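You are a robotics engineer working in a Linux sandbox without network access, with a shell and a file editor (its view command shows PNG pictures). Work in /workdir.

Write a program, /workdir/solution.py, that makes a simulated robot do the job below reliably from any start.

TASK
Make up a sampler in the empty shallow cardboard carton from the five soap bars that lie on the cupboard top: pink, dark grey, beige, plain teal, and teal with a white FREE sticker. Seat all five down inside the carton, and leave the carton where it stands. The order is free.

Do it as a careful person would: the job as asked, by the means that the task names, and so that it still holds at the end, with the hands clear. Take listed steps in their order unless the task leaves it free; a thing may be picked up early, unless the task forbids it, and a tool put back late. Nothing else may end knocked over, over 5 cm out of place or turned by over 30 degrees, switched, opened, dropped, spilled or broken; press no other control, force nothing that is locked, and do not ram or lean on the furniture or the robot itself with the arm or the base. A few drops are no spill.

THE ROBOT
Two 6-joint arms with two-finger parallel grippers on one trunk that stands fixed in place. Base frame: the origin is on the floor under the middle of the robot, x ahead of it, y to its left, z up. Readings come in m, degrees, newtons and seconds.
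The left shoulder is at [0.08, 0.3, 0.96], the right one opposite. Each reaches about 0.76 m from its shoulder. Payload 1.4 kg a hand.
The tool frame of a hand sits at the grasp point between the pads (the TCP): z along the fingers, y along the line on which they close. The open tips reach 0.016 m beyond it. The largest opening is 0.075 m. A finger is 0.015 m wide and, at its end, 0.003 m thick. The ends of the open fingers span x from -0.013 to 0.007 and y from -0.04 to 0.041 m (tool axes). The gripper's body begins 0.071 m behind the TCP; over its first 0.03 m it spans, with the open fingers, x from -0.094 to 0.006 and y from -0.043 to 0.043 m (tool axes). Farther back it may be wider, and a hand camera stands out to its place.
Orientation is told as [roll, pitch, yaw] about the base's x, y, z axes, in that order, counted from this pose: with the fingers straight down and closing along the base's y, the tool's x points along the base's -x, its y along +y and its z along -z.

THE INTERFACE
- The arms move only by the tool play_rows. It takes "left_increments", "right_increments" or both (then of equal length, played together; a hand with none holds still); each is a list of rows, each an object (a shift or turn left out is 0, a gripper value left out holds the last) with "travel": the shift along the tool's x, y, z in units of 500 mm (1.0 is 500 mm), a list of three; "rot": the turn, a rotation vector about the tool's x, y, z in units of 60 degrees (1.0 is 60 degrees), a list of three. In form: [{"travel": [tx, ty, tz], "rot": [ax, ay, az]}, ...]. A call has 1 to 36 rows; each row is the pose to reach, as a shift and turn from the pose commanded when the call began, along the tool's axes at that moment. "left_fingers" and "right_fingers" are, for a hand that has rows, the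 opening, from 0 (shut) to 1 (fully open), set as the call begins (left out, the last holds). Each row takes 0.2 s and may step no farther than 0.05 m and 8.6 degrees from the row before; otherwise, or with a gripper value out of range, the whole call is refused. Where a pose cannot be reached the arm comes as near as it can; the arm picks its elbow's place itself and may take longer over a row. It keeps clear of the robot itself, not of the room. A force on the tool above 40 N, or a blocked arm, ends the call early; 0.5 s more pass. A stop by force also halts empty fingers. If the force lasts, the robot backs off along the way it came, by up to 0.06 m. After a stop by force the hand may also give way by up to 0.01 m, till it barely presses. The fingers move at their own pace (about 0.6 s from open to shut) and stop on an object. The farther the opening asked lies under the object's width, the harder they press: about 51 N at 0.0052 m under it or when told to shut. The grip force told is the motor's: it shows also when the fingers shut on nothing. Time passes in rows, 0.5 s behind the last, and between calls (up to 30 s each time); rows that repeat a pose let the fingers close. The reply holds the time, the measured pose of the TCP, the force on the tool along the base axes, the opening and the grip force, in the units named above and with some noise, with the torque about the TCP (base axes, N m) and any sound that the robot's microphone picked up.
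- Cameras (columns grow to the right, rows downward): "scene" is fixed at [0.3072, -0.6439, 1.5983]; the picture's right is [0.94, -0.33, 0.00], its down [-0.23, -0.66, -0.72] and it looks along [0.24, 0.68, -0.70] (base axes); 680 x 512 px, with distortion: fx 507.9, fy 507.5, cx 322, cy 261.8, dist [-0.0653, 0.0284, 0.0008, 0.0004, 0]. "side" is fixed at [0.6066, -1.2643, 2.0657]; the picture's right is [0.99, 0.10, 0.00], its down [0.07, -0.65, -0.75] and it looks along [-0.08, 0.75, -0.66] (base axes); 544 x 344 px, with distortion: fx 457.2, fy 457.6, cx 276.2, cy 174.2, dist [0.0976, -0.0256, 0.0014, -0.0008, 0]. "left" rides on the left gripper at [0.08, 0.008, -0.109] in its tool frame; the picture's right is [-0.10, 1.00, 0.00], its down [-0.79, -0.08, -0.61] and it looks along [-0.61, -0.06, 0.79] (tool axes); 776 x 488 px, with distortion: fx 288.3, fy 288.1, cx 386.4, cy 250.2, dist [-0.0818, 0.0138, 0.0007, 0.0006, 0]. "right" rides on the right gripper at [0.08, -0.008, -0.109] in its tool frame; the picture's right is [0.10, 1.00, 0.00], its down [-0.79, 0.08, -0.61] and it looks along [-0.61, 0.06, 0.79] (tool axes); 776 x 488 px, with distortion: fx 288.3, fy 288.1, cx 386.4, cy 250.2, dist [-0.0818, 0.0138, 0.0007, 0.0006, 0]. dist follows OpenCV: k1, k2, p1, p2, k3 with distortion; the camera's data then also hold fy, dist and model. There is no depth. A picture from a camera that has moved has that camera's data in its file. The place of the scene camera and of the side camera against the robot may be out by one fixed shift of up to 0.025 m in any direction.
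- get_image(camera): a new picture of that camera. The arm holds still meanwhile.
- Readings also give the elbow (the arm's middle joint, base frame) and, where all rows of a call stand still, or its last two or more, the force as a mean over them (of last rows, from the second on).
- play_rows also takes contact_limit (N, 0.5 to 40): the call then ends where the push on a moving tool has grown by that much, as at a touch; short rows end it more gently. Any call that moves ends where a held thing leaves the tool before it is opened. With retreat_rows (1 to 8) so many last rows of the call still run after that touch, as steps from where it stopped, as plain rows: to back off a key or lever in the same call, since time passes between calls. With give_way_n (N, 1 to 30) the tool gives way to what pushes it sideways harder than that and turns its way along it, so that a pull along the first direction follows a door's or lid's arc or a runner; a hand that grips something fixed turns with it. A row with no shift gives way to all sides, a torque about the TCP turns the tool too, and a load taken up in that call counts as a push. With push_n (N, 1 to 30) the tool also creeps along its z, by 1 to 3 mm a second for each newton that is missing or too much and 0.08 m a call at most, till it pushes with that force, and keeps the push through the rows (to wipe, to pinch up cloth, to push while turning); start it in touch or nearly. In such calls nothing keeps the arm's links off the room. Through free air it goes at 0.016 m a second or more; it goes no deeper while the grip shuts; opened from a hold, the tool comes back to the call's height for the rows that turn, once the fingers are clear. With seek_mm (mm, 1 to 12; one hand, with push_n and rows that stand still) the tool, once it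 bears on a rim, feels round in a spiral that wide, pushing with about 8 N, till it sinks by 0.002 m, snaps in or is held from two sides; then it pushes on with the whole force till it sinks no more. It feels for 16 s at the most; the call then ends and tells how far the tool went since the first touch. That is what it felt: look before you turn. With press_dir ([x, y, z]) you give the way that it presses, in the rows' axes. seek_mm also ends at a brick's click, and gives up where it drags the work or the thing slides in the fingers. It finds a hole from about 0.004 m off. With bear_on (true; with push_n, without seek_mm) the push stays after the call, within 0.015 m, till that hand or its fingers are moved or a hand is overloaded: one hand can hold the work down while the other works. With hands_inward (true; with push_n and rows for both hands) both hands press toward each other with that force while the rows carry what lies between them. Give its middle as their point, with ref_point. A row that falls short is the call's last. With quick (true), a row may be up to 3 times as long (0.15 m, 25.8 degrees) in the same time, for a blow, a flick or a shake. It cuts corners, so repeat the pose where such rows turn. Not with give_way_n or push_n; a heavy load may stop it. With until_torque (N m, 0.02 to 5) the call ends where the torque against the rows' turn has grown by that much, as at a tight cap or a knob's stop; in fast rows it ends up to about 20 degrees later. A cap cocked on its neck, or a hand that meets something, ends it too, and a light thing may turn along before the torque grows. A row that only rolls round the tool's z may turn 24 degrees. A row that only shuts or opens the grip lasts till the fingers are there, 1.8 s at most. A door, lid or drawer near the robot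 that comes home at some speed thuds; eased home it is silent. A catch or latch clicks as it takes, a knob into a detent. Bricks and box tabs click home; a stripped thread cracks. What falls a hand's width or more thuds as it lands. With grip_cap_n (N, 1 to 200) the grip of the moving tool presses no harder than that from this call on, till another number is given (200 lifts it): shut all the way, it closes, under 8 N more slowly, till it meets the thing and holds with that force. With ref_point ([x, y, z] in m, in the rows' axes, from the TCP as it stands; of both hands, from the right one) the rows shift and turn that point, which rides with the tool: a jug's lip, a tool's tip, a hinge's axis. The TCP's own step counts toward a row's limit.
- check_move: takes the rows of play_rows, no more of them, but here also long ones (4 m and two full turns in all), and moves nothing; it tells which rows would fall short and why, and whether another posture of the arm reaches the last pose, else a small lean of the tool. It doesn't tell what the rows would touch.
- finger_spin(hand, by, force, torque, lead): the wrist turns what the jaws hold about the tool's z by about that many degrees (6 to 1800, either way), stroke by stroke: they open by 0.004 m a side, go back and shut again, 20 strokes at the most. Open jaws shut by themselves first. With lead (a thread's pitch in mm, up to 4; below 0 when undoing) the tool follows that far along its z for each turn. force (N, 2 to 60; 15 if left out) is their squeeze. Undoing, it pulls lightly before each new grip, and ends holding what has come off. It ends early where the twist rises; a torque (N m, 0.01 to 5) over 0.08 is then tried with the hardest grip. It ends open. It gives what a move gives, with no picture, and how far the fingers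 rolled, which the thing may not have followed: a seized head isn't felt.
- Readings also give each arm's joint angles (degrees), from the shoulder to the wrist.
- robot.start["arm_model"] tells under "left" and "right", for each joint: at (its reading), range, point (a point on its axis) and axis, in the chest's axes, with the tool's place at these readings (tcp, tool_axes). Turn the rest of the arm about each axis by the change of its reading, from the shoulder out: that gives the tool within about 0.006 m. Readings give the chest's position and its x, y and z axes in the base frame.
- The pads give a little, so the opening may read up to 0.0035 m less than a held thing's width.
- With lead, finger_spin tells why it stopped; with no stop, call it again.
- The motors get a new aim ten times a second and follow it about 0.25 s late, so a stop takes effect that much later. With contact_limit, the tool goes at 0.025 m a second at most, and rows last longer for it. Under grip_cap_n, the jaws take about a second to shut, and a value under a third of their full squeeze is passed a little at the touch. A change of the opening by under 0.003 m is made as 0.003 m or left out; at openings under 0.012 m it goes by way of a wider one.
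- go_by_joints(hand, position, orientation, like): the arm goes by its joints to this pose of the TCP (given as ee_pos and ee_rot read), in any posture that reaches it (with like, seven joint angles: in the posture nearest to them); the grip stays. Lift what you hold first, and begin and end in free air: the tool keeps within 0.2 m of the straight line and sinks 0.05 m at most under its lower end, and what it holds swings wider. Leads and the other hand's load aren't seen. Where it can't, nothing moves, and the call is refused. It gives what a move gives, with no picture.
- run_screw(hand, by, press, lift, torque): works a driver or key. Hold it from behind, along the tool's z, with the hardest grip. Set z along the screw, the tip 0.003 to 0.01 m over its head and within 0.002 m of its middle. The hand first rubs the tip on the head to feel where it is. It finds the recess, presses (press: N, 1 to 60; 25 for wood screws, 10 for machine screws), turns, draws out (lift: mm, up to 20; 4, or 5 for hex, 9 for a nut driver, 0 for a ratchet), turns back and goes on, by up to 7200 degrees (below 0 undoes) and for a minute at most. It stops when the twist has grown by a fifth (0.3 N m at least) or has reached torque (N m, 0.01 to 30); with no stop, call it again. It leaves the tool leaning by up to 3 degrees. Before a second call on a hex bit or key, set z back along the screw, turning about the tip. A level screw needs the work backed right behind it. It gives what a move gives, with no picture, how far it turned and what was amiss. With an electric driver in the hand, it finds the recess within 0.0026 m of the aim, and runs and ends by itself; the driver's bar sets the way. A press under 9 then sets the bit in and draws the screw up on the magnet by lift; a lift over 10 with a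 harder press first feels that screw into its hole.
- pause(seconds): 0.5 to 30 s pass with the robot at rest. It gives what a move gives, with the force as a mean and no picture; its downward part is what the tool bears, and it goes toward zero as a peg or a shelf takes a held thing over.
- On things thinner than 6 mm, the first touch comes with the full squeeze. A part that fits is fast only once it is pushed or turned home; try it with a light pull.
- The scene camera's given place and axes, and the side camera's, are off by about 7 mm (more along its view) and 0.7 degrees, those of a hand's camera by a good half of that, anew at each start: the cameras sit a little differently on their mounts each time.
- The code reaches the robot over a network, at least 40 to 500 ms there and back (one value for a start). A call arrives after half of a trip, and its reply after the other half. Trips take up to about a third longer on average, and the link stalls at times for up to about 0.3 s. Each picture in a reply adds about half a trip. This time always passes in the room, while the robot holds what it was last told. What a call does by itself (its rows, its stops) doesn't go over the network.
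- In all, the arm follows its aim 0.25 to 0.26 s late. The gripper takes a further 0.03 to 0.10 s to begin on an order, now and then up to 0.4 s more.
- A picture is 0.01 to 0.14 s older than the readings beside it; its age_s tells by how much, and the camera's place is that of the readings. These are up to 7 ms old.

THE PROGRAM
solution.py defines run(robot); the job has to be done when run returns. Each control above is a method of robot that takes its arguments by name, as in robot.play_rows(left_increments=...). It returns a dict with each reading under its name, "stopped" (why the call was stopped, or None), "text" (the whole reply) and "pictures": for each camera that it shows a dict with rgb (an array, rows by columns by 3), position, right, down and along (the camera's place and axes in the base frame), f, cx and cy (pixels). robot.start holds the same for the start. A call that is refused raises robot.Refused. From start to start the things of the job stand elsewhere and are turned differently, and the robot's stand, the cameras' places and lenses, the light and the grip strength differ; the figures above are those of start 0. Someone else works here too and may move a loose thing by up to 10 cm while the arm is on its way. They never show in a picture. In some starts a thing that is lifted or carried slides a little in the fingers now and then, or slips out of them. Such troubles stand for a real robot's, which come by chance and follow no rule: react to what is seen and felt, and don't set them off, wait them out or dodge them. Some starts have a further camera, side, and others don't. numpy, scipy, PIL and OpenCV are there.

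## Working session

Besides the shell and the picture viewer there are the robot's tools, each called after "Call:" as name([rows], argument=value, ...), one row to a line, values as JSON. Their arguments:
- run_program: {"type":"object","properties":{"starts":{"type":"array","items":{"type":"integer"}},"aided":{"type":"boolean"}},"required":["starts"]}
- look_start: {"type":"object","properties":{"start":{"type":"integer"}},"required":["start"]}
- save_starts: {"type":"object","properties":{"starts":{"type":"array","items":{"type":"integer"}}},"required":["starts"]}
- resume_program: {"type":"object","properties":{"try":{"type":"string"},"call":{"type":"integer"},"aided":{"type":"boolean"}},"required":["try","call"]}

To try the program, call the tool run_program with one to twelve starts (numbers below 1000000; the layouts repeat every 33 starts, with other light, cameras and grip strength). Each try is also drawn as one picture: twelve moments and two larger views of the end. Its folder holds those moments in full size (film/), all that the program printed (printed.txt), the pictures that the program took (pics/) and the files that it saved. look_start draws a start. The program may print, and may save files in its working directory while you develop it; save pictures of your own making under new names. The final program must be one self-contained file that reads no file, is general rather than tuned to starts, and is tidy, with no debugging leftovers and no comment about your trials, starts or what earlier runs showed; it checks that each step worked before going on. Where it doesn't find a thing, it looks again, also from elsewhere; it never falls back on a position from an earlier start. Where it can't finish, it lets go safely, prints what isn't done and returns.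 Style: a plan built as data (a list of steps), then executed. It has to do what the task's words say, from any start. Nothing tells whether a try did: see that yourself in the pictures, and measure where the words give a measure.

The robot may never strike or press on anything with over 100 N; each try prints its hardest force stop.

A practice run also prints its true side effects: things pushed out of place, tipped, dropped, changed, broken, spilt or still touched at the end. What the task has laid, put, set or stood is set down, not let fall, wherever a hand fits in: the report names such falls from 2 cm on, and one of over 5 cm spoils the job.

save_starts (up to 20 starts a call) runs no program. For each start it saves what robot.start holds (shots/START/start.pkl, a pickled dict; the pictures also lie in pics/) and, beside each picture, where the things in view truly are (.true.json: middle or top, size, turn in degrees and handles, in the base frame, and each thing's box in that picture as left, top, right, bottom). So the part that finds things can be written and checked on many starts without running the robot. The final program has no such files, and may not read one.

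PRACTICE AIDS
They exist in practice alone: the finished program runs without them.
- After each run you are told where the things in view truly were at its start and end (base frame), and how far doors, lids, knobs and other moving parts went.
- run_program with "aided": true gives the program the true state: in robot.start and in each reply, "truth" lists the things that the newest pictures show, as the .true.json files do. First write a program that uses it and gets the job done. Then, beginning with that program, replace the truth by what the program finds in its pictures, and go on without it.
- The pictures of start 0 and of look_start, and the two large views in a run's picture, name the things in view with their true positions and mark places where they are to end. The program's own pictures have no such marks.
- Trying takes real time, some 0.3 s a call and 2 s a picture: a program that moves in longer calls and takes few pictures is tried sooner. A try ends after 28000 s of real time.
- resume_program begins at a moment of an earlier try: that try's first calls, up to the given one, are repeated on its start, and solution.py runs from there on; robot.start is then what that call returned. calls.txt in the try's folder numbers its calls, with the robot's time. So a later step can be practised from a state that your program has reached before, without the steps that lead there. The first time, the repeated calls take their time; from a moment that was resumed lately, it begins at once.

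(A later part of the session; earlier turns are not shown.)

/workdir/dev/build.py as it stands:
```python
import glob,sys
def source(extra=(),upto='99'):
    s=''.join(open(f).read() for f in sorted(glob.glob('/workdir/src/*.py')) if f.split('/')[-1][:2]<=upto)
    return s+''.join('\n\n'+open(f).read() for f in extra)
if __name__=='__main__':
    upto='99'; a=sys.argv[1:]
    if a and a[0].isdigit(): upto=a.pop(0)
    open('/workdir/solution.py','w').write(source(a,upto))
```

```bash
cd /workdir; cat src/50_plan.py src/60_motion.py
```

```text
# ---------------------------------------------------------------------------------- planning

# action is "carry" (how: the grip) or "shove" (how: the stroke); goal is in the carton's frame.
Step = namedtuple("Step", "action name arm how goal")
RELAY, DRAW = 2.5, 6.0                        # costs of setting a bar down on the way, and of shoving it
INSIDE = CARTON[:2] - WALL
TURNING_RADIUS = 0.055                        # how far from its middle friction holds a sliding bar


def level_of(carton, pose):
    """The layer (0 or 1) in which a bar lies flat inside the carton, else None."""
    local = put(inv(carton) @ pose, corners(BAR))
    if (abs(local[:, :2]) < CARTON[:2] + 0.003).all() and local[:, 2].max() < CARTON[2] - 0.005:
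        return int(local[:, 2].mean() + CARTON[2] > WALL + 2 * BAR[2]) if abs(pose[2, 2]) > 0.99 else None


def slot_grid(level, yaws, spacing):
    """Poses in which a bar could lie in one layer, in the carton's frame."""
    slots = []
    for yaw in np.radians(yaws):
        play = INSIDE - 0.004 - abs(flat(0, 0, 0, yaw)[:2, :2]) @ BAR[:2]
        if play.min() >= 0:
            axes = [np.linspace(-p, p, 1 + 2 * round(p / spacing)) for p in play]
            slots.append(rigid((0, 0, yaw), lattice(*axes, [WALL + BAR[2] * (1 + 2 * level) - CARTON[2]])))
    return np.concatenate(slots)


SLOTS = slot_grid(0, (0, 75, 90, 105), 0.006), slot_grid(1, range(0, 180, 15), 0.009)


def finger_room(slots, others):
    """For each pair of bars, the gap that is left between them for a finger."""
    def one_way(a, b):
        points = put(inv(a)[:, None] @ b, corners(BAR)[::2])[..., :2]
        gaps = np.maximum(points.min(2), -points.max(2)) - BAR[:2]
        return np.maximum(gaps[..., 0] + 0.006, gaps[..., 1])
    return np.minimum(one_way(slots, others), one_way(others, slots).T)


def footing(slots, bars):
    """How far each slot's middle lies within what these bars would hold up."""
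    spots = lattice(np.linspace(-0.054, 0.054, 19), np.linspace(-0.027, 0.027, 10), [0])
    borne = np.any([(abs(put(inv(bar) @ slots, spots)[..., :2]) < BAR[:2] - 0.002).all(2) for bar in bars], axis=0)
    angles = np.linspace(0, 2 * np.pi, 16, endpoint=False)
    outwards = spots[:, :2] @ np.array([np.cos(angles), np.sin(angles)])
    return np.where(borne[..., None], outwards, -1).max(1).min(1)


def slid(bar, stroke, turning=0.8):
    """The poses that a bar passes through in a stroke, if it turns so readily."""
    poses, step, spot = [bar], stroke.travel / 6, stroke.spot @ bar[:3, :3]
    for _ in range(6):
        lever = poses[-1][:3, :3] @ spot
        turn = turning * np.cross(lever, step) / (TURNING_RADIUS**2 + lever @ lever)
        contact = poses[-1][:3, 3] + lever
        poses.append(rigid(turn * UP, contact + step) @ shifted(poses[-1], -contact))
    return poses[1:]


class Planner:
    """Builds the list of steps that fills the carton: three bars on its floor and two on them."""

    def __init__(self, world, failures):
        self.arms, self.ground, self.failures = world.arms, world.ground, failures
        self.things = world.flattened()
        self.carton = self.things["carton"]
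        self.away = self.carton[:3, 0] * np.sign(self.carton[:2, 0] @ self.carton[:2, 3])

    def plan(self):
        """The steps as far as they can be foreseen."""
        plan = []
        while self.bars(None) and len(plan) < 24:
            steps = self.next_steps()
            if not steps:
                break
            for step in steps:
                self.things[step.name] = self.carton @ step.goal
                if step.action == "shove" and step.name in self.bars(0):
                    self.close_up()
            plan += steps
        return plan

    def bars(self, level):
        return [name for name in NAMES if name in self.things and level_of(self.carton, self.things[name]) == level]

    def without(self, *names):
        return {name: pose for name, pose in self.things.items() if name not in names}

    def next_steps(self):
        count = min(3 - len(self.bars(0)), len(self.bars(None)))
        if count <= 0:
            return self.fill(1, SLOTS[1], len(self.bars(None))) or self.fill(0, SLOTS[0], 1)
        across = SLOTS[0][(abs(SLOTS[0][:, 0, 0]) < 0.01) & (abs(SLOTS[0][:, 1, 3]) < 0.008)]
        feed = across[abs(self.depth(across) + 0.025) < 0.03]
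        return (self.fill(0, SLOTS[0], count, limit=1.5) or self.push() or self.fill(0, feed, 1, limit=1.5)
                or self.fill(0, SLOTS[0], count) or self.fill(0, SLOTS[0], 1))

    def depth(self, slots):
        """How far along the carton the slots lie, counted away from the robot."""
        return slots[..., 0, 3] * (self.carton[:3, 0] @ self.away)

    def each_grip(self, cost):
        return np.array([[cost(arm, grip) for grip in GRIPS] for arm in self.arms])

    def picking(self, name):
        """What it costs to take the bar, by arm and grip."""
        def cost(arm, grip):
            failed = sum(step.name == name and step.arm is arm and step.how is grip for step in self.failures)
            return pick_option(arm, grip, self.things[name], self.without(name), PLANNING).cost + 1.5 * failed
        return self.each_grip(cost)

    def placing(self, poses, things, slants=SLANTS):
        """What it costs to set a bar down, by arm, grip and pose."""
        return self.each_grip(lambda arm, grip: place_options(arm, grip, poses, things, PLANNING, slants).cost)

    def fill(self, level, slots, count, limit=np.inf):
        """Choose count slots of a layer and the bars for them; gives the steps for the first."""
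        loose, slots = self.bars(None), self.carton @ slots
        if self.bars(level):
            slots = slots[finger_room(slots, np.array([self.things[n] for n in self.bars(level)])).min(1) > 0.006]
        wobbly = np.zeros(len(slots))
        if level:
            wobbly = squeeze(footing(slots, [self.things[name] for name in self.bars(0)]), 0.012, 0.024)
        slots, wobbly = slots[np.isfinite(wobbly)], wobbly[np.isfinite(wobbly)]
        if not len(slots):
            return None
        fixed = self.without(*loose)
        placing = self.placing(slots, fixed) + wobbly
        usable = placing.min((0, 1)) < limit
        slots, placing = slots[usable], placing[..., usable]
        picking, costs = [self.picking(name) for name in loose], []
        for name, picks in zip(loose, picking):
            picks = picks[..., None]
            if np.isinf(picks.min()):           # to be drawn to the arm of its side, and best left till last
                own = np.array([[[arm.side * self.things[name][1, 3] >= 0]] for arm in self.arms])
                picks = np.where(own, DRAW + 10 * slots[:, 0, 3], np.inf)
            costs.append(np.minimum((picks + placing).min((0, 1)), picks.min((0, 1)) + RELAY + placing.min((0, 1))))
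        for pairs in best_sets(np.array(costs), 1.5 * squeeze(finger_room(slots, slots), 0.010, 0.020), count):
            bars, chosen = zip(*sorted(pairs, key=lambda pair: -slots[pair[1], 0, 3]))
            chosen = slots[list(chosen)]
            if all(self.placing(chosen[[k]], {**fixed, **dict(enumerate(chosen[:k]))}).min() < limit + 0.5
                   for k in range(1, count)):
                name, picks = loose[bars[0]], picking[bars[0]]
                steps = self.draw(name) if np.isinf(picks.min()) else self.move(name, picks, chosen[0])
                if steps:
                    return steps
        return None

    def move(self, name, picking, slot):
        """Carry a bar to its slot, if need be by way of a spot where it can be taken afresh."""
        def carry(costs, pose):
            arm, grip = np.unravel_index(costs.argmin(), costs.shape)
            return Step("carry", name, self.arms[arm], GRIPS[grip], inv(self.carton) @ pose)

        others = self.without(name)
        placing = self.placing(slot[None], others)[..., 0]
        direct = picking + placing
        if direct.min() > picking.min() + RELAY + placing.min():
            grid = lattice(np.arange(0.3, 0.7, 0.03), np.arange(-0.3, 0.31, 0.04), np.radians(range(0, 180, 20)))
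            spots = rigid(np.outer(grid[:, 2], UP), grid * (1, 1, 0) + (TOP + BAR[2]) * UP)
            spots = spots[(self.footprint_room(spots, others) > 0.015) & (self.on_ground(spots) > 0.03)]
            resting = self.placing(spots, others, [(0, 0)]) if len(spots) else np.full((1, 1, 1), np.inf)
            first, second = picking[..., None] + resting, placing[..., None] + resting
            total = first.min((0, 1)) + second.min((0, 1))
            if total.min() < direct.min():
                best = (total + np.linalg.norm(spots[:, :3, 3] - self.things[name][:3, 3], axis=1)).argmin()
                return [carry(first[..., best], spots[best]), carry(second[..., best], slot)]
        return [carry(direct, slot)] if np.isfinite(direct.min()) else None

    def on_ground(self, poses):
        """How far the poses lie within the part of the top that things have been seen standing on."""
        return np.array([cv2.pointPolygonTest(self.ground, tuple(pose[:2, 3]), True) for pose in poses])

    def footprint_room(self, poses, things):
        room = clearance(put(poses, BAR_POINTS), things)
        return np.where([in_carton(self.carton, pose) for pose in poses], -1, room)

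    def awkwardness(self, poses, things):
        """What it would cost to take a bar lying so; if it cannot be, by how far it is out of reach."""
        beyond = [np.linalg.norm(poses[:, :2, 3] - arm.foot[:2], axis=1)
                  - (0.48 + 0.21 * abs(np.cos(yaw_of(poses) - bearing(arm, poses[:, :3, 3])))) for arm in self.arms]
        return np.minimum(self.placing(poses, things, [(0, 0)]).min((0, 1)), 4 + 30 * np.min(beyond, axis=0).clip(0))

    def draw(self, name):
        """Shove a bar that cannot be taken towards where it can."""
        bar, others = self.things[name], self.without(name)
        sides = [((x, y * BAR[1], 0), -y * np.pi / 2) for x in (-0.03, 0, 0.03) for y in (-1, 1)]
        sides += [((-BAR[0], 0, 0), 0), ((BAR[0], 0, 0), np.pi)]
        strokes = [Stroke(bar[:3, :3] @ spot, length * (bar @ flat(0, 0, 0, inward + slant))[:3, 0])
                   for spot, inward in sides for slant in np.radians([-30, 0, 30]) for length in (0.04, 0.065, 0.09)]
        ways = np.array([[slid(bar, stroke, turning) for turning in (0.5, 0.8, 1.1)] for stroke in strokes])
        room = self.footprint_room(ways.reshape(-1, 4, 4), others).reshape(len(strokes), -1).min(1)
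        room -= min(self.footprint_room(bar[None], others)[0] - 0.008, 0)
        after = self.awkwardness(ways[:, :, -1].reshape(-1, 4, 4), others).reshape(-1, 3).mean(1)
        after[(after > self.awkwardness(bar[None], {})[0].clip(4) - 0.3)] = np.inf
        after += 2 * squeeze(room, 0.001, 0.015) + squeeze(self.on_ground(ways[:, 1, -1]), 0.005, 0.03)
        best, step = np.inf, None
        for at, arm in itertools.product(np.argsort(after), self.arms):
            if after[at] + 0.5 < best:
                cost = after[at] + stroke_options(arm, bar, strokes[at], others, PLANNING)[0].cost / 2
                if cost < best:
                    best, step = cost, Step("shove", name, arm, strokes[at], inv(self.carton) @ ways[at, 1, -1])
        return step and [step]

    def row(self):
        """The bars on the carton's floor, nearest first."""
        return sorted(self.bars(0), key=lambda name: self.depth(inv(self.carton) @ self.things[name]))

    def push(self):
        """Push the bars that lie across the carton's floor on, so that the next has room within reach."""
        row = self.row()
        slots = [inv(self.carton) @ self.things[name] for name in row]
        if not row or self.bars(1) or any(abs(slot[0, 0]) > 0.3 for slot in slots):
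            return None
        bar = self.things[row[0]]
        ahead = self.away @ bar[:3, :3]
        skew = np.arctan(-ahead[0] / ahead[1])
        span = 2 * (abs(ahead) @ BAR) if abs(skew) > 0.15 else 2 * BAR[1] + 0.004
        room = INSIDE[0] - 0.006 - span / 2 - 2 * BAR[1] * (len(row) - 1) - self.depth(slots[0])
        best, step = 0.0, None
        for length, arm in itertools.product(np.arange(room, 0.012, -0.01), self.arms):
            if 60 * length + 1.5 > best:
                aside = np.clip(skew * (TURNING_RADIUS**2 + BAR[1]**2) / length, -0.025, 0.025)
                stroke = Stroke(np.sign(ahead[1]) * bar[:3, :3] @ (aside, -BAR[1], 0), length * self.away)
                gain = 60 * length - stroke_options(arm, bar, stroke, self.without(*row), PLANNING)[0].cost + 2
                if gain > best:
                    best, step = gain, Step("shove", row[0], arm, stroke, inv(self.carton) @ slid(bar, stroke)[-1])
        return step and [step]

    def close_up(self):
        """Move each bar of the row on as far as the one before it demands."""
        row = self.row()
        for before, name in zip(row, row[1:]):
            overlap = 2 * BAR[1] - (self.things[name] - self.things[before])[:3, 3] @ self.away
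            self.things[name] = shifted(self.things[name], max(overlap, 0) * self.away)


def best_sets(costs, crowding, count):
    """The cheapest ways to pair count bars with as many slots; costs is by bar and slot."""
    least = np.float32(costs.min(0, initial=np.inf))
    sets, crowded, crowding = np.arange(len(least))[:, None], np.zeros(len(least), np.float32), np.float32(crowding)
    for _ in range(count - 1):
        more = crowded[:, None] + sum(crowding[column] for column in sets.T)
        old, new = np.nonzero(np.isfinite(more) & (np.arange(len(least)) > sets[:, -1:]))
        sets, crowded = np.c_[sets[old], new], more[old, new]
        keep = np.argsort(crowded + least[sets].sum(1))[:60000]
        sets, crowded = sets[keep], crowded[keep]
    orders = list(itertools.permutations(range(len(costs)), count))
    totals = np.array([crowded + costs[order, sets].sum(1) for order in orders])
    return [list(zip(orders[totals[:, at].argmin()], sets[at])) for at in np.argsort(totals.min(0))[:300:20]]


# ------------------------------------------------------------------------------------ motion

class Trouble(Exception):
    """A step went wrong, and the things may now lie anywhere."""


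class Outdated(Trouble):
    """A step no longer fits the things as they have just been seen."""


class Driver:
    """Moves the arms to true poses, by way of their error models and readings."""

    def __init__(self, robot):
        self.robot, self.reply = robot, robot.start

    def joints(self, arm):
        return arm.invert(arm.reading(self.reply))

    def tool(self, arm):
        return arm.tool(self.joints(arm))

    def width(self, arm):
        return self.reply[arm.name + "_width"]

    def view(self, arm):
        return View(arm, self.robot.get_image(camera=arm.name)["pictures"][arm.name], self.width(arm))

    def play(self, arm, poses, **options):
        """Pass through poses, given as they should read, and come to rest at the last."""
        poses = list(poses) + [poses[-1]]
        for first in range(0, len(poses), 36):
            origin = inv(arm.reading(self.reply))
            steps = [unscrew(origin @ pose) for pose in poses[first:first + 36]]
            rows = [{"travel": (s[3:] / 0.5).tolist(), "rot": (np.degrees(s[:3]) / 60).tolist()} for s in steps]
            self.reply = self.robot.play_rows(**{arm.name + "_increments": rows}, **options)
            if self.reply["stopped"]:
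                raise Trouble(f"the {arm.name} arm was stopped: {self.reply['stopped']}")

    def follow(self, arm, way, stride, **options):
        """Play way(share), for share from 0 to 1, in as few rows as the stride allows."""
        for count in itertools.count(1):
            poses = [way(share) for share in np.linspace(0, 1, count + 1)]
            if all(np.all(np.less(apart(a, b), (stride, 3 * stride))) for a, b in zip(poses, poses[1:])):
                return self.play(arm, poses[1:], **options)

    def swing(self, arm, pose, points=None):
        """Go by the joints, in an arc that keeps the points (tool frame) well over the carton."""
        points = hand_points(OPEN) if points is None else points
        begin, end = self.joints(arm), arm.joints_for(pose)
        length = max(apart(self.tool(arm), pose) * np.array([1, 0.1]))

        def way(share):
            joints = begin + share * (end - begin)
            tool = arm.tool(joints)
            lack = max(RIM + 0.035 - lowest(tool, points), 0) * min(min(share, 1 - share) * length / 0.04, 1)
            joints[1] -= lack / np.linalg.norm(tool[:2, 3] - arm.foot[:2])
            return arm.frames(joints)[-1]

        self.follow(arm, way, 0.035)

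    def line(self, arm, pose, stride=0.015):
        begin, end = arm.reading(self.reply), arm.frames(arm.joints_for(pose))[-1]
        self.follow(arm, lambda share: blend(begin, end, share), stride)

    def settle(self, arm, pose, within=0.0015, tries=2):
        """Work off what the soft joints have left undone; tells how far off the tool remains."""
        for _ in range(tries):
            if np.all(np.less(apart(self.tool(arm), pose), (within, 7 * within))):
                break
            self.line(arm, pose)
        return gap(self.tool(arm), pose)

    def stages(self, arm, begin, end, shares):
        """Go along a line in stages, each of which makes up for what the last fell short."""
        for share in shares:
            self.line(arm, blend(begin, end, share))

    def fingers(self, arm, width, rows=4):
        share = float(np.clip(width / OPEN, 0, 1))
        self.play(arm, [arm.reading(self.reply)] * rows, **{arm.name + "_fingers": share})
        return self.width(arm)
```

```bash
cd /workdir; cat src/70_job.py dev/logx.py dev/t10.py
```

```text
# --------------------------------------------------------------------------------------- job

# Poses of the left hand (x, y, z, heading, lean); the right hand's are their mirror images.
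PARK = (0.30, 0.40, 1.10, 10, 35)
SURVEY = ((0.42, 0.30, 1.06, 0, 25), (0.40, 0.33, 0.99, 25, 8), (0.46, 0.29, 1.00, -45, 25),
          (0.58, 0.24, 1.03, 0, 35), (0.50, 0.14, 1.02, 15, 35), (0.44, 0.14, 1.06, -35, 25))
SEARCH = ((0.36, 0.26, 1.04, 0, 5), (0.55, 0.36, 1.03, 10, 30), (0.62, 0.30, 1.02, -10, 42),
          (0.56, 0.08, 1.03, -25, 38), (0.42, 0.04, 1.03, -40, 12))
# Small departures from a planned place that may make setting down easier.
NUDGES = lattice(*[np.arange(-2, 3) * 0.003] * 2, np.radians([-3, 0, 3]))


def posture(arm, x, y, z, heading, lean):
    return hand_pose((x, y * arm.side, z), np.radians(heading) * arm.side, np.radians(lean))


def differ(a, b, distance, degrees):
    """Whether two poses of a bar or of the carton differ by more than that, either end foremost."""
    return not any(np.all(np.less(apart(a @ end, b), (distance, np.radians(degrees)))) for end in ENDS)


def feasible(option, what):
    if np.isinf(option.cost):
        raise Outdated(f"there is no way to {what}")
    return option


class Job:
    """Executes steps, and checks by sight and by feel that each has worked."""

    def __init__(self, robot):
        self.drive = Driver(robot)
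        self.world = World([Arm(name, robot.start) for name in ("left", "right")])
        self.things = {}                      # as last seen, and as the arm that saw them has to take them
        self.grip = None                      # the tool in the frame of the bar that is held
        self.out = set(self.world.arms)       # the arms that are not parked

    # Getting about

    def load(self):
        """The points that ride with the working hand."""
        hand = hand_points(OPEN)
        return hand if self.grip is None else np.vstack([hand, put(inv(self.grip), BAR_POINTS)])

    def rise(self, arm):
        """Lift the hand until it is clear of everything."""
        for _ in range(3):
            tool = self.drive.tool(arm)
            lack = RIM + 0.014 - lowest(tool, self.load())
            if lack > 0.004:
                self.drive.line(arm, hover(arm, tool[None], np.array([lack]), 0)[0][0])

    def go(self, arm, pose):
        for other in self.out - {arm}:
            self.park(other)
        self.out.add(arm)
        self.rise(arm)
        self.drive.swing(arm, pose, self.load())

    def park(self, arm):
        self.rise(arm)
        self.drive.swing(arm, posture(arm, *PARK))
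        self.out.discard(arm)

    def over(self, arm, option):
        """Come to rest over the place of an option."""
        if differ(self.drive.tool(arm), option.over, 0.025, 12):
            self.go(arm, option.over)
        self.drive.settle(arm, option.over, 0.003, 1)

    def down(self, arm, option, shares):
        self.drive.stages(arm, option.over, option.tool, shares)
        if self.drive.settle(arm, option.tool) > 0.008:
            raise Trouble(f"the {arm.name} hand did not get down to its place")

    def up(self, arm, option):
        self.drive.stages(arm, option.tool, option.over, (0.4, 1))
        self.rise(arm)

    # Looking

    def survey(self):
        """Look over the whole top with both hands, and from more places if something is missing."""
        views = []
        for tour in (SURVEY, SEARCH):
            for arm in self.world.arms:
                for pose in tour:
                    self.go(arm, posture(arm, *pose))
                    views.append(self.drive.view(arm))
            self.world.survey(views)
            if len(self.world.stays) > len(NAMES):
                break

    def look(self, arm, search=False):
        """Take a picture from where the hand is; tells which things it shows."""
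        reader, hiding = Reader(self.drive.view(arm)), []
        if self.grip is not None:
            grip = reader.fit_held(self.grip)
            self.grip = self.grip if grip is None else grip
            hiding = [(arm.tool(reader.view.joints) @ inv(self.grip), BAR + 0.003)]
        shown = self.world.observe(reader, search, hiding)
        self.things = self.world.seen_from(reader.view)
        return shown

    def find(self, arm, name, search=False):
        """See a thing from where the hand is, or else from elsewhere."""
        if name in self.look(arm, search):
            return
        for pose in list(vantages(arm, self.world.stays[name].pose[:3, 3])):
            self.go(arm, shifted(pose, max(RIM + 0.025 - lowest(pose, self.load()), 0) * UP))
            if name in self.look(arm, search=self.grip is None):
                return
        raise Trouble(f"the {name} is not where it was")

    def others(self, *names):
        return {name: pose for name, pose in self.things.items() if name not in names}

    # Steps

    def do(self, step):
        """Execute a step; tells whether the things now lie as the plan has foreseen."""
        before = self.things = self.world.flattened()
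        {"carry": self.carry, "shove": self.shove}[step.action](step)
        after = self.world.flattened()
        foreseen = {**before, step.name: after["carton"] @ step.goal}
        return not any(differ(after[name], pose, 0.004, 4) for name, pose in foreseen.items())

    def carry(self, step):
        origin = self.pick(step.arm, step.name, step.how)
        try:
            self.place(step.arm, step.name, lambda: self.things["carton"] @ step.goal)
        except Trouble:
            if self.holds(step.arm):
                self.place(step.arm, step.name, lambda: origin)
            raise

    def holds(self, arm):
        return self.grip is not None and abs(self.drive.width(arm) - 2 * BAR[1]) < 0.005

    def pick(self, arm, name, grip):
        """Take a bar and lift it; tells where it lay."""
        def aim():
            return feasible(pick_option(arm, grip, self.things[name], self.others(name), DOING), f"take the {name} bar")

        self.over(arm, aim())
        for _ in range(3):
            self.find(arm, name, search=True)
            bar, option = self.things[name], aim()
            self.over(arm, option)
            self.drive.stages(arm, option.over, option.tool, (0.3, 0.5))
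            self.look(arm, search=True)
            if not differ(self.things[name], bar, 0.008, 6):
                break
            self.rise(arm)
        else:
            raise Trouble(f"the {name} bar keeps moving")
        change = min(self.things[name] @ ENDS @ inv(bar), key=lambda pose: abs(yaw_of(pose)))
        option, bar = Option(option.cost, change @ option.tool, change @ option.over), change @ bar
        self.down(arm, option, (0.55, 0.85, 1))
        self.drive.fingers(arm, 0)
        self.grip = gripped(inv(bar) @ self.drive.tool(arm))
        if not self.holds(arm):
            raise Trouble(f"the fingers did not close on the {name} bar")
        del self.world.stays[name], self.things[name]
        self.up(arm, option)
        return bar

    def place(self, arm, name, goal):
        """Set the held bar down at goal(), which is asked anew after each look."""
        def aim():
            slots = goal() @ rigid(np.outer(NUDGES[:, 2], UP), NUDGES * (1, 1, 0))
            departure = ((NUDGES / (0.005, 0.005, 0.07)) ** 2).sum(1)
            return feasible(cheapest(place_options(arm, self.grip, slots, self.things, DOING), departure),
                            f"set the {name} bar down")

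        self.over(arm, aim())
        for _ in range(3):
            if in_carton(self.things["carton"], goal()):
                self.find(arm, "carton")
            else:
                self.look(arm)
            slot, grip, option = goal(), self.grip, aim()
            self.over(arm, option)
            self.drive.stages(arm, option.over, option.tool, (0.15, 0.35))
            self.look(arm)
            if not self.holds(arm):
                raise Trouble(f"the {name} bar has slipped out")
            if not differ(goal(), slot, 0.005, 3) and not differ(inv(self.grip), inv(grip), 0.004, 4):
                break
            self.rise(arm)
        change = goal() @ inv(slot)
        option = Option(option.cost, change @ option.tool, change @ option.over)
        self.down(arm, option, (0.45, 0.7, 0.9, 1))
        bar = self.drive.tool(arm) @ inv(self.grip)
        self.drive.fingers(arm, RELEASE)
        self.grip = None
        self.world.stays[name] = Stay(name, flat(*bar[:2, 3], slot[2, 3], yaw_of(bar)))
        self.up(arm, option)
        self.drive.fingers(arm, OPEN, 1)
        self.find(arm, name)

    def shove(self, step):
        """Slide a bar with the shut fingers."""
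        def aim():
            row = self.world.packed() if in_carton(self.things["carton"], self.things[name]) else [name]
            begin, end = stroke_options(arm, self.things[name], stroke, self.others(*row), DOING)
            return feasible(begin, f"shove the {name} bar"), end

        arm, name, stroke = step.arm, step.name, step.how
        bar = self.things[name]
        self.go(arm, next(vantages(arm, bar[:3, 3]), posture(arm, *SURVEY[3])))
        self.find(arm, name, search=True)
        if differ(self.things[name], bar, 0.008, 6):
            raise Outdated(f"the {name} bar has moved")
        begin, end = aim()
        self.drive.fingers(arm, 0, 1)
        self.over(arm, begin)
        self.down(arm, begin, (0.3, 0.6, 0.85, 1))
        self.drive.stages(arm, begin.tool, end.tool, np.linspace(0, 1, 2 + int(gap(begin.tool, end.tool) / 0.025))[1:])
        self.drive.settle(arm, end.tool, 0.003, 1)
        self.up(arm, end)
        self.drive.fingers(arm, OPEN, 1)
        self.world.stays[name] = Stay(name, slid(self.things[name], stroke)[-1])
        self.go(arm, next(vantages(arm, self.world.stays[name].pose[:3, 3]), posture(arm, *SURVEY[3])))
        self.find(arm, name, search=True)

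    def let_go(self):
        """Open the hands where they are, and take them out of the way."""
        for arm in list(self.out):
            holding, self.grip = self.drive.width(arm) > 0.01, None
            if holding:
                self.drive.fingers(arm, max(self.drive.width(arm), RELEASE))
            self.rise(arm)
            self.drive.fingers(arm, OPEN, 1)

    def undone(self):
        """The bars that are not known to lie seated in the carton."""
        poses = self.world.poses()
        return [name for name in NAMES
                if name not in poses or "carton" not in poses or level_of(poses["carton"], poses[name]) is None]


def gripped(tool):
    """The tool in the frame of a bar, once the closing fingers have centred and squared that."""
    squared = rigid(np.cross(tool[:3, 1], (0, np.sign(tool[1, 1]), 0))) @ tool
    squared[:3, 3] = tool[:3, 3] * (1, 0, 1)
    return squared


def run(robot):
    job, failures, lost = Job(robot), [], True
    for _ in range(40):
        step = None
        try:
            if lost:
                job.survey()
            plan = Planner(job.world, failures).plan() if "carton" in job.world.stays else []
            if not plan and (lost or not job.undone()) or len(failures) > 12:
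                break
            lost = not plan
            for step in plan:
                if not job.do(step):
                    break
        except Trouble as trouble:
            print(f"Planning anew: {trouble}.")
            failures += [step] if step else []
            lost = not isinstance(trouble, Outdated)
            job.let_go()
    for arm in list(job.out):
        job.park(arm)
    undone = job.undone()
    print(f"Not seated in the carton: {', '.join(undone)}." if undone else "All five bars are seated in the carton.")
import time,pickle
np.set_printoptions(precision=1,suppress=True,linewidth=220)
LOG=open('log.txt','w'); T0=time.time(); NCALL=[0]
def say(*a): print(*a,file=LOG,flush=True)
def sh(n): return 't' if n=='plain teal' else n[0]
def pp(p): return '(%.0f,%.0f,%.0f|%.0f%s)'%(*(p[:3,3]*1000),np.degrees(yaw_of(p)),'' if p[2,2]>.999 else ' tilt%.0f'%np.degrees(np.arccos(p[2,2])))
GN=[(l,o) for l in (0,14,26,37,46) for o in (0,18,35)]
def show(st):
    g=st.goal; how=GN[[x is st.how for x in GRIPS].index(True)] if st.action=='carry' else ((st.how.spot[:2]*1000).astype(int).tolist(),(st.how.travel[:2]*1000).astype(int).tolist())
    lev=level_of(np.eye(4),g)
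    return f"{st.action[0]}:{st.name[:3]}:{st.arm.name[0].upper()}{how}>{'T' if lev is None else lev}({g[0,3]*1000:.0f},{g[1,3]*1000:.0f},{np.degrees(yaw_of(g))%180:.0f})".replace(' ','')
def wrap(cls,name):
    def deco(f):
        orig=getattr(cls,name); setattr(cls,name,lambda s,*a,**k:f(orig,s,*a,**k))
    return deco
class Spy:
    def __init__(s,r): s.r=r; s.start=r.start; s.Refused=r.Refused
    def play_rows(s,**k): NCALL[0]+=1; return s.r.play_rows(**k)
    def get_image(s,**k):
        NCALL[0]+=1; r=s.r.get_image(**k); s.truth=r.get('truth'); return r
@wrap(Planner,'plan')
def _(o,s):
    t=time.time(); pickle.dump(s.things,open('things%d.pkl'%NCALL[0],'wb')); p=o(s); say('PLAN #%d %.0fs'%(NCALL[0],time.time()-t),' '.join(map(show,p)),'LEFT' if s.bars(None) else ''); return p
@wrap(World,'survey')
def _(o,s,V):
    t=time.time(); o(s,V); say('SURVEY #%d %.0fs'%(NCALL[0],time.time()-t),' '.join(''.join(sh(x.stay.name) for x in v.sightings) or '-' for v in V),' '.join(sh(n)+pp(p) for n,p in s.poses().items()))
@wrap(Sighting,'surprise')
def _(o,s,v):
    r=o(s,v); s.sur=r; return r
@wrap(Reader,'fit_held')
def _(o,s,g):
    r=o(s,g); d=None if r is None else unscrew(g@inv(r)); Reader.note=' held None' if r is None else ' held %s %s'%(np.degrees(d[:3]),d[3:]*1000); return r
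@wrap(Job,'look')
def _(o,s,arm,search=False):
    Reader.note=''; r=o(s,arm,search); v=s.world.views[-1]
    say('  look #%d'%NCALL[0],' '.join(sh(x.stay.name)+('%.1f'%x.sur if hasattr(x,'sur') else '+') for x in v.sightings),'wob %.1f'%np.linalg.norm(unscrew(v.wobble)/WOBBLE)+Reader.note); return r
@wrap(Job,'do')
def _(o,s,st):
    say('STEP #%d t=%.0f'%(NCALL[0],time.time()-T0),show(st))
    try: r=o(s,st)
    except Trouble as e: say('  TROUBLE #%d'%NCALL[0],type(e).__name__,e); raise
    P=s.world.poses(); say('  done',r,pp(inv(P['carton'])@P[st.name]),'carton',pp(P['carton'])); return r
@wrap(Job,'down')
def _(o,s,arm,opt,shares):
    s.drive.errs=[]
    try: o(s,arm,opt,shares)
    finally: say('  down #%d cost %.1f lean %.0f slack %.2f'%(NCALL[0],opt.cost,np.degrees(np.arccos(-opt.tool[2,2])),arm.slack(opt.tool)),' '.join(s.drive.errs),'F',np.array(s.drive.reply[arm.name+'_force']))
@wrap(Job,'up')
def _(o,s,arm,opt):
    pre=s.drive.errs[-3:]; s.drive.errs=[]; w=s.drive.width(arm)
    try: o(s,arm,opt)
    finally: say('  up w %.4f'%w,' '.join(s.drive.errs))
Driver.errs=[]
@wrap(Driver,'line')
def _(o,s,arm,pose,*a):
    o(s,arm,pose,*a); e=(s.tool(arm)[:3,3]-pose[:3,3])*1000; s.errs=s.errs+['%.0f,%.0f,%.0f'%tuple(np.round(e)+0)]
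_run=run
def run(robot):
    try: _run(Spy(robot))
    except Exception:
        import traceback; say(traceback.format_exc()); raise
    say('END #%d t=%.0f'%(NCALL[0],time.time()-T0))
from lib import *
GN=[(l,o) for l in (0,14,26,37,46) for o in (0,18,35)]
def show(st):
    g=st.goal; how=GN[[x is st.how for x in GRIPS].index(True)] if st.action=='carry' else ((st.how.spot[:2]*1000).astype(int).tolist(),(st.how.travel[:2]*1000).astype(int).tolist())
    lev=level_of(np.eye(4),g)
    return f"{st.action[0]}:{st.name[:3]}:{st.arm.name[0].upper()}{how}>{'T' if lev is None else lev}({g[0,3]*1000:.0f},{g[1,3]*1000:.0f},{np.degrees(yaw_of(g))%180:.0f})".replace(' ','')
def plan_for(T):
    w=World(ideal()); w.stays={n:Stay(n,p) for n,p in T.items()}; w.note_ground(); P=Planner(w,[]); t=time.time(); plan=P.plan()
    return P,plan,time.time()-t
if __name__=='__main__':
  for s in map(int,sys.argv[1:]):
    P,plan,t=plan_for(layout(s)); print(s,'%.0fs'%t,'LEFT %s'%P.bars(None) if P.bars(None) else 'ok',' '.join(map(show,plan)),flush=True)
```

```bash
cd /workdir; cat dev/lib.py dev/vp.py; cut -c1-230 runs/009_start0/log.txt | head -150; ls runs/010_start0; cat runs/010_start0/printed.txt | head -30
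```

```text
import build
open('/tmp/libsrc.py','w').write(build.source())
exec(compile(build.source(),'/tmp/libsrc.py','exec'))
import pickle,time,sys
np.set_printoptions(precision=2,suppress=True,linewidth=200)
def truth_poses(tr):
    bars=[t for t in tr if t['name']=='soap bar']; k=dict(zip(NAMES[:4],bars))
    for t in tr:
        if t['name']=='soap carton': k['carton']=t
        if t['name']=='stickered soap bar': k['stickered teal']=t
    return {n:flat(*t['centre'][:2],TOP+(CARTON if n=='carton' else BAR)[2],np.radians(t['yaw'])) for n,t in k.items()}
def perr(a,b):
    return np.r_[(a[:3,3]-b[:3,3])*1000,(np.degrees(yaw_of(a)-yaw_of(b))+90)%180-90]
import json,glob
def layout(s):
    out={}
    for f in sorted(glob.glob(f'/workdir/shots/{s}/pics/*.true.json'),key=lambda f:'scene' not in f):
        for t in json.load(open(f))['things']: out[(t['name'],tuple(t['centre']))]=t
    T=list(out.values()); bars=[t for t in T if t['name']=='soap bar']
    right=[t for t in bars if t['centre'][1]<0]; left=sorted([t for t in bars if t['centre'][1]>0],key=lambda t:t['centre'][0])
    k={'dark grey':right[0]}; k.update(zip(('pink','beige','plain teal'),left))
    for t in T:
        if t['name']=='soap carton': k['carton']=t
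        if t['name']=='stickered soap bar': k['stickered teal']=t
    return {n:flat(*t['centre'][:2],TOP+(CARTON if n=='carton' else BAR)[2],np.radians(t['yaw'])) for n,t in k.items()}
ST0=pickle.load(open('/workdir/shots/0/start.pkl','rb'))
def ideal(): return [Arm(h,ST0) for h in('left','right')]
import sys,cv2,glob,numpy as np
run=sys.argv[1]; ims=[]
for n in sys.argv[2:]:
    f=[f for f in glob.glob(f'../runs/{run}/pics/*.png') if int(f.split('/')[-1].split('_')[0])==int(n)][0]
    im=cv2.imread(f); im=(255*(im/255.)**.75).astype(np.uint8); im=cv2.resize(im,(480,302),interpolation=cv2.INTER_AREA); cv2.putText(im,f.split('/')[-1],(5,15),0,.5,(0,255,255)); ims.append(im)
c=min(len(ims),3 if len(ims) in(5,6,9) else 4)
while len(ims)%c: ims.append(ims[0]*0)
cv2.imwrite('../view/a.png',np.vstack([np.hstack(ims[i:i+c]) for i in range(0,len(ims),c)]))
SURVEY #30 18s tspcb pcb tpcb tcb tpcb tpcd tscd d scd tsc sd spcb t(727,274,870|-89) s(601,-301,870|68) p(478,222,871|94) c(669,16,890|7) b(589,344,871|11) d(489,-328,871|-95)
PLAN #30 10s c:pin:L(46,0)>0(-41,-0,90) s:pin:L([-30,-3],[30,3])>0(-10,0,90) s:pin:R([-30,-3],[29,3])>0(20,-0,90) s:pin:L([-30,-3],[49,6])>0(70,-0,90) s:pin:R([-30,-3],[19,2])>0(90,-0,90) c:bei:L(46,0)>0(-41,-0,90) s:bei:L([-30,-3
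STEP #30 t=54 c:pin:L(46,0)>0(-41,-0,90)
  look #34 p1.2 c6.5 wob 1.6
  look #37 p0.6 c0.8 wob 0.8
  down #41 cost 0.0 lean 46 slack 0.46 -1,-1,-1 0,0,-1 1,-1,1 0,-1,0 F [-0.4 -0.2  0.7]
  up w 0.0605 -6,0,-17 1,1,0
  look #47 c4.1 wob 2.8 held None
  look #51 c3.5 wob 2.0 held None
  down #57 cost 1.2 lean 49 slack 0.14 -1,0,-6 0,-1,3 0,0,4 0,0,-2 1,0,-3 1,0,-3 F [ 0.6 -1.1 -0.1]
  up w 0.0667 0,-1,-7 -1,0,-3 1,0,8
  look #63 c5.9 wob 0.7
  look #65 p+ t0.6 s1.9 c0.9 d1.5 wob 0.9
  done False (-34,-10,-17|93) carton (668,15,890|7)
PLAN #65 9s s:pin:L([-30,0],[43,5])>0(9,-11,91) s:pin:L([-30,0],[19,2])>0(29,-11,90) s:pin:L([-30,-3],[29,3])>0(59,-11,90) s:pin:R([-30,-3],[19,2])>0(79,-11,90) c:bei:L(46,0)>0(-41,0,90) s:bei:L([-30,-3],[29,3])>0(-11,-0,90) s:bei
STEP #65 t=104 s:pin:L([-30,0],[43,5])>0(9,-11,91)
  look #67 t1.2 s1.7 c0.9 d1.1 p1.1 wob 1.5
  down #74 cost 1.9 lean 47 slack 0.58 2,0,5 0,1,-1 1,0,1 0,0,0 F [ 1.3 -0.2  1.9]
  up w 0.0000 0,2,-14 1,0,2
  look #82 s1.5 c0.6 p+ wob 0.8
  done True (12,-8,-17|94) carton (669,15,890|7)
STEP #82 t=117 s:pin:L([-30,0],[19,2])>0(29,-11,90)
  look #84 s1.6 c0.4 p0.5 wob 0.8
  down #91 cost 0.9 lean 47 slack 0.42 -1,-1,-6 0,-1,2 1,-1,6 0,1,0 F [-3.   1.3  0.9]
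  up w 0.0000 1,1,-12 1,2,-1 0,-1,-3
  look #100 s2.2 c2.1 p+ wob 3.1
  done False (34,-6,-17|96) carton (669,15,890|7)
PLAN #100 7s s:pin:R([-32,4],[35,4])>0(69,-8,92) s:pin:R([-31,3],[20,2])>0(89,-9,91) c:bei:L(46,0)>0(-41,-0,90) s:bei:L([-30,-3],[29,3])>0(-12,-0,90) s:bei:R([-30,-3],[29,3])>0(19,-0,90) c:dar:R(0,0)>T(-206,-132,93) c:dar:L(46,0)>
STEP #100 t=139 s:pin:R([-32,4],[35,4])>0(69,-8,92)
  look #103 c2.5 b1.4 p2.0 wob 2.7
  down #110 cost 1.1 lean 54 slack 0.57 0,0,1 -1,1,0 -1,1,1 0,0,0 F [3.6 1.8 1.2]
  up w 0.0000 -4,-2,-25 0,0,3 1,1,1
  look #119 t1.2 s1.9 c2.1 p+ wob 2.7
  done False (65,-4,-17|82) carton (669,15,890|7)
PLAN #119 5s s:pin:R([-30,-21],[24,2])>0(88,-2,87) c:bei:L(46,0)>0(-41,-0,90) s:bei:L([-30,-3],[29,3])>0(-11,-0,90) s:bei:R([-30,-3],[29,3])>0(19,-0,90) c:dar:R(0,0)>T(-206,-132,93) c:dar:L(46,0)>0(-53,0,90) c:sti:R(46,35)>1(26,-1
STEP #119 t=170 s:pin:R([-30,-21],[24,2])>0(88,-2,87)
  look #121 t0.9 s1.7 c1.8 p1.3 wob 2.3
  down #130 cost 0.8 lean 54 slack 0.47 0,0,0 1,1,5 0,1,2 -1,0,-3 -1,0,-3 0,0,-2 F [-7.5 -4.8  0.4]
  up w 0.0000 -2,-2,-17 0,-1,-4 0,-1,0
  look #139 t0.7 s1.1 c1.2 p+ wob 1.7
  done False (85,-4,-17|96) carton (669,15,890|7)
PLAN #139 5s c:bei:L(46,0)>0(-41,0,90) s:bei:L([-30,-3],[29,3])>0(-11,0,90) s:bei:R([-30,-3],[29,3])>0(18,0,90) c:dar:R(0,0)>T(-206,-132,93) c:dar:L(46,0)>0(-53,0,90) c:sti:R(46,35)>1(26,-18,165) s:pla:L([30,30],[-89,-1])>T(18,245
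STEP #139 t=197 c:bei:L(46,0)>0(-41,0,90)
  look #143 t1.9 c1.7 b1.3 wob 1.9
  look #146 c1.4 wob 1.5
  down #151 cost 0.0 lean 46 slack 1.11 -1,0,1 2,1,1 -1,1,-1 -1,0,-2 0,0,-1 F [-3.1 -0.2  0.9]
  up w 0.0605 -8,-1,-25 0,0,1
  look #157 c1.9 p3.3 wob 2.8 held None
  look #161 c1.4 p1.7 wob 2.1 held None
  down #167 cost 0.8 lean 50 slack 0.19 0,-1,4 0,0,-1 0,0,0 3,0,3 3,-1,3 1,0,2 F [-6.3  2.4 -0.9]
  up w 0.0672 -2,0,-17 0,-1,4
  look #172 c0.7 p1.6 wob 1.7
  look #174 t0.8 s1.7 c0.7 d1.7 p1.4 b+ wob 1.3
  done False (-36,-4,-16|-91) carton (669,16,890|7)
PLAN #174 3s s:bei:R([-30,-4],[33,4])>0(-2,-3,90) s:bei:R([-30,-4],[19,2])>0(18,-3,90) c:dar:R(0,0)>T(-206,-132,93) c:dar:L(46,0)>0(-53,0,90) c:sti:R(46,35)>1(26,-18,165) s:pla:L([29,30],[-89,-1])>T(18,245,114) c:pla:L(46,18)>1(-7
STEP #174 t=240 s:bei:R([-30,-4],[33,4])>0(-2,-3,90)
  look #177 c1.3 p1.6 b1.8 wob 2.0
  down #186 cost 1.6 lean 38 slack 0.53 -1,0,-10 -1,1,-6 0,0,-1 1,0,4 -1,-1,-1 2,1,3 F [4.1 2.9 0.8]
  up w 0.0000 5,4,-16 -17,-11,-39 2,1,6
  look #195 p1.9 wob 2.0
  look #197 c3.1 p1.8 wob 2.7
  look #199 c1.4 p1.6 wob 2.0
  TROUBLE #199 Trouble the beige is not where it was
SURVEY #227 17s ptcbs pcb tc ptcb ptcb ptcbd ptcbsd pcbd csd ptcbs ptcbsd pcbs p(752,19,874|103) t(730,273,870|-89) c(670,15,890|7) b(627,1,874|-81) s(601,-301,870|68) d(488,-328,871|-95)
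PLAN #227 3s s:bei:L([-32,8],[12,1])>0(-32,-10,91) s:bei:R([-30,-2],[50,5])>0(18,-10,90) c:dar:R(0,0)>T(-207,-131,93) c:dar:L(46,0)>0(-53,0,90) c:sti:R(46,35)>1(26,-18,165) s:pla:L([29,30],[-89,-1])>T(18,245,114) c:pla:L(46,18)>1(
STEP #227 t=322 s:bei:L([-32,8],[12,1])>0(-32,-10,91)
  look #230 p1.6 t0.9 c0.4 b1.1 s2.1 d1.6 wob 1.4
  down #238 cost 1.4 lean 38 slack 0.37 -1,0,-13 1,-1,3 -1,0,-3 1,0,3 1,0,2 0,1,1 F [-2.3  0.4 -1.1]
  up w 0.0000 -1,0,-19 0,0,-4 1,-1,3
  look #246 p1.7 t1.0 c0.5 s1.7 d1.0 b+ wob 1.2
  done False (-42,-10,-17|-88) carton (671,15,890|7)
PLAN #246 4s s:bei:L([-31,1],[20,2])>0(-22,-11,91) s:bei:R([-30,-2],[39,4])>0(18,-11,90) c:dar:R(0,0)>T(-208,-131,93) c:dar:L(46,0)>0(-53,0,90) c:sti:R(46,35)>1(26,-18,165) s:pla:L([29,30],[-89,-1])>T(18,245,114) c:pla:L(46,18)>1(
STEP #246 t=350 s:bei:L([-31,1],[20,2])>0(-22,-11,91)
  look #248 p1.4 t0.8 c0.6 b0.8 s1.8 d1.3 wob 1.4
  down #255 cost 2.0 lean 38 slack 0.46 -1,0,-6 0,0,-6 -1,-1,-2 0,0,0 F [ 4.8 -2.8  0. ]
  up w 0.0000 3,-1,-16 -6,5,-18 1,-1,5
  look #264 b+ p1.5 t0.6 c0.3 s1.5 d1.1 wob 0.7
  done False (-43,-8,-17|-90) carton (671,14,890|7)
PLAN #264 4s s:bei:L([-30,-2],[21,2])>0(-22,-8,90) s:bei:R([-30,-3],[39,4])>0(18,-8,90) c:dar:R(0,0)>T(-208,-131,93) c:dar:L(46,0)>0(-53,0,90) c:sti:R(46,35)>1(26,-18,165) s:pla:L([29,30],[-89,-1])>T(18,245,114) c:pla:L(46,18)>1(-
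STEP #264 t=371 s:bei:L([-30,-2],[21,2])>0(-22,-8,90)
  look #266 p1.6 t0.6 c0.5 b1.0 s1.9 d1.6 wob 1.2
  down #274 cost 2.2 lean 38 slack 0.45 -1,0,-6 1,-1,0 0,0,-3 1,-1,-2 0,0,-1 F [ 8.6 -3.9 -0.5]
  up w 0.0000 1,0,-16 -5,4,-20 0,-1,2
  look #283 b+ p1.2 t0.6 c0.4 s1.7 d1.0 wob 0.8
  done False (-41,-7,-17|-91) carton (671,14,890|7)
PLAN #283 3s s:bei:L([-30,-5],[18,2])>0(-22,-6,90) s:bei:R([-30,-3],[39,4])>0(18,-6,90) c:dar:R(0,0)>T(-208,-131,93) c:dar:L(46,0)>0(-53,0,90) c:sti:R(46,35)>1(26,-18,165) s:pla:L([29,30],[-89,-1])>T(18,245,114) c:pla:L(46,18)>1(-
STEP #283 t=392 s:bei:L([-30,-5],[18,2])>0(-22,-6,90)
  look #285 p1.2 t0.4 c0.3 b0.7 s1.8 d1.8 wob 0.8
  down #292 cost 1.5 lean 38 slack 0.42 -1,0,-8 -1,1,-8 1,0,3 -1,1,0 F [ 4.9 -3.2  0.2]
  up w 0.0000 3,-1,-16 -8,5,-10 3,-1,-1
  look #301 b+ p1.6 t0.6 c0.3 s1.4 d1.3 wob 0.6
  done False (-41,-5,-16|-92) carton (671,14,890|7)
PLAN #301 4s s:bei:L([-29,-7],[29,3])>0(-12,-4,89) s:bei:R([-30,-4],[29,3])>0(18,-4,90) c:dar:R(0,0)>T(-208,-131,93) c:dar:L(46,0)>0(-53,0,90) c:sti:R(46,35)>1(26,-18,165) s:pla:L([29,30],[-89,-1])>T(18,245,114) c:pla:L(46,18)>1(-
STEP #301 t=410 s:bei:L([-29,-7],[29,3])>0(-12,-4,89)
  look #303 p1.4 t0.5 c0.5 b0.6 s1.9 d1.3 wob 0.9
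  down #310 cost 1.8 lean 47 slack 0.47 -2,1,-10 1,-1,-2 1,1,-1 1,1,0 F [ 6.1 -2.5  0. ]
  up w 0.0000 1,-2,-14 -7,2,-20 0,0,0
  look #319 b+ p1.5 t0.5 c0.4 s1.5 d1.1 wob 0.8
  done False (-41,-5,-17|-92) carton (671,14,890|7)
PLAN #319 3s s:bei:L([-30,-7],[29,3])>0(-12,-4,89) s:bei:R([-30,-4],[29,3])>0(18,-4,90) c:dar:R(0,0)>T(-208,-131,93) c:dar:L(46,0)>0(-53,-0,90) c:sti:R(46,35)>1(26,-18,165) s:pla:L([29,30],[-89,-1])>T(18,245,114) c:pla:L(46,18)>1(
STEP #319 t=428 s:bei:L([-30,-7],[29,3])>0(-12,-4,89)
  look #321 p1.3 t0.5 c0.4 b0.6 s1.8 d1.5 wob 0.9
  down #329 cost 1.8 lean 47 slack 0.47 0,0,-5 0,1,-4 1,0,2 0,0,2 0,0,1 F [ 3.4 -1.2  1.1]
  up w 0.0000 2,2,-18 0,1,-1
  look #336 p1.5 t0.6 c0.6 b+ s1.5 d1.3 wob 1.1
  done False (-15,-4,-17|-86) carton (671,14,890|7)
PLAN #336 3s s:bei:R([-31,2],[33,3])>0(18,-5,91) c:dar:R(0,0)>T(-208,-131,93) c:dar:L(46,0)>0(-53,7,90) c:sti:R(46,35)>1(26,-18,165) s:pla:L([29,30],[-89,-1])>T(18,245,114) c:pla:L(46,18)>1(-71,0,75) 
STEP #336 t=444 s:bei:R([-31,2],[33,3])>0(18,-5,91)
  look #339 p1.1 t1.2 b2.6 wob 1.6
  down #346 cost 0.6 lean 47 slack 0.57 1,0,0 0,0,-4 0,0,2 1,1,2 1,0,0 F [0.8 0.7 0.6]
  up w 0.0000 0,-1,-16 0,0,3
  look #354 p1.1 t1.0 c0.9 b+ wob 1.3
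  done False (14,-3,-16|-92) carton (671,14,890|7)
PLAN #354 3s s:bei:L([-29,-12],[14,1])>0(28,-2,89) c:sti:R(46,0)>0(-66,-12,180) c:dar:R(46,35)>1(26,-18,165) s:pla:L([29,30],[-89,-1])>T(18,245,114) c:pla:L(46,18)>1(-71,0,75) 
STEP #354 t=464 s:bei:L([-29,-12],[14,1])>0(28,-2,89)
  look #357 p1.5 t0.6 c0.4 b1.1 s1.7 wob 0.9
  down #365 cost 0.9 lean 47 slack 0.36 1,0,2 1,0,0 0,0,0 0,-1,2 0,0,-4 0,0,-3 F [1.  0.  1.1]
  up w 0.0000 2,2,-20 -1,4,-7 1,-1,7
  look #373 c2.1 b+ s1.9 p3.0 wob 3.6
  done False (22,-3,-17|-87) carton (672,14,890|7)
PLAN #373 3s c:dar:R(0,0)>T(-208,-131,93) c:dar:L(46,0)>0(-53,-7,90) c:sti:R(46,35)>1(26,-18,165) s:pla:L([29,30],[-89,-1])>T(18,245,114) c:pla:L(46,18)>1(-71,0,75) 
STEP #373 t=484 c:dar:R(0,0)>T(-208,-131,93)
  look #377 s1.2 d2.0 wob 2.0
  look #380 s2.4 d2.5 wob 3.3
  down #384 cost 0.0 lean 0 slack 0.34 0,1,-1 0,1,1 1,-1,4 0,-1,0 F [-4.6  1.9  0.6]
  up w 0.0605 -3,0,-9 1,-1,-1
  look #390  wob 0.0 held [0.2 1.5 0.2] [ 3.9 -0.8 -4.3]
  look #394 p1.0 t1.0 b1.1 wob 2.0 held None
  down #398 cost 0.0 lean 1 slack 0.27 0,1,2 0,1,7 0,0,1 1,0,0 F [0.  0.2 0. ]
  up w 0.0664 -2,-2,-9 1,0,4
  look #403 p1.2 b1.0 wob 1.6
  look #405 p1.3 c1.1 b1.1 s1.6 d+ wob 1.9
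  done False (-209,-135,-19|93) carton (672,14,890|7)
PLAN #405 3s c:dar:L(46,0)>0(-53,-7,90) c:sti:R(46,35)>1(26,-18,165) s:pla:L([29,30],[-89,-1])>T(18,245,114) c:pla:L(46,18)>1(-71,0,75) 
STEP #405 t=523 c:dar:L(46,0)>0(-53,-7,90)
  look #409 s2.0 d1.1 wob 1.4
  look #413  wob 0.0
  down #418 cost 0.0 lean 46 slack 0.29 -1,0,1 2,-2,8 0,1,-2 0,1,-3 0,0,0 F [-6.7  4.6 -1.2]
  TROUBLE #419 Trouble the fingers did not close on the dark grey bar
SURVEY #447 20s ptbcs pbc tc ptbc ptbc ptbcd ptbcsd pbcd bcsd ptbcs ptbcsd pbcsd p(755,18,874|102) t(731,272,870|-89) b(692,14,874|-79) c(672,14,890|7) s(602,-302,870|68) d(508,-222,871|100)
PLAN #447 3s c:dar:R(14,0)>T(-183,-174,133) c:dar:L(46,18)>0(-53,-7,90) c:sti:R(46,35)>1(26,-18,165) s:pla:L([29,30],[-89,-1])>T(17,246,114) c:pla:L(46,18)>1(-71,0,75) 
STEP #447 t=585 c:dar:R(14,0)>T(-183,-174,133)
  look #450 p1.4 c1.8 d1.3 wob 2.3
  look #453 c1.9 d2.4 wob 1.3
  down #458 cost 0.0 lean 14 slack 0.26 -1,0,-3 1,0,2 -1,0,4 -1,0,-3 0,0,-1 F [-2.3 -0.5  0.3]
  up w 0.0605 -1,0,-10 -1,-1,-4 3,1,5
  look #465 p0.5 b0.4 c0.5 wob 0.9 held [-0.2 -2.2  0.2] [ 0.2 -0.  -5.8]
  look #469 b1.7 c1.5 wob 2.5 held [-0.  -0.7 -0. ] [ 0.7  0.  -0.7]
  down #474 cost 0.0 lean 12 slack 0.33 0,1,0 0,0,-2 0,1,2 1,1,6 1,0,0 F [ 0.8  0.9 -1.6]
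  up w 0.0675 0,-1,3 1,0,3
calls.txt
film
film.png
pics
printed.txt
solution.py
[[ 0.285  0.891  0.354  0.594]
 [ 0.866 -0.08  -0.494  0.008]
 [-0.412  0.447 -0.794  0.902]
 [ 0.     0.     0.     1.   ]]
-0.30088106025806904
```

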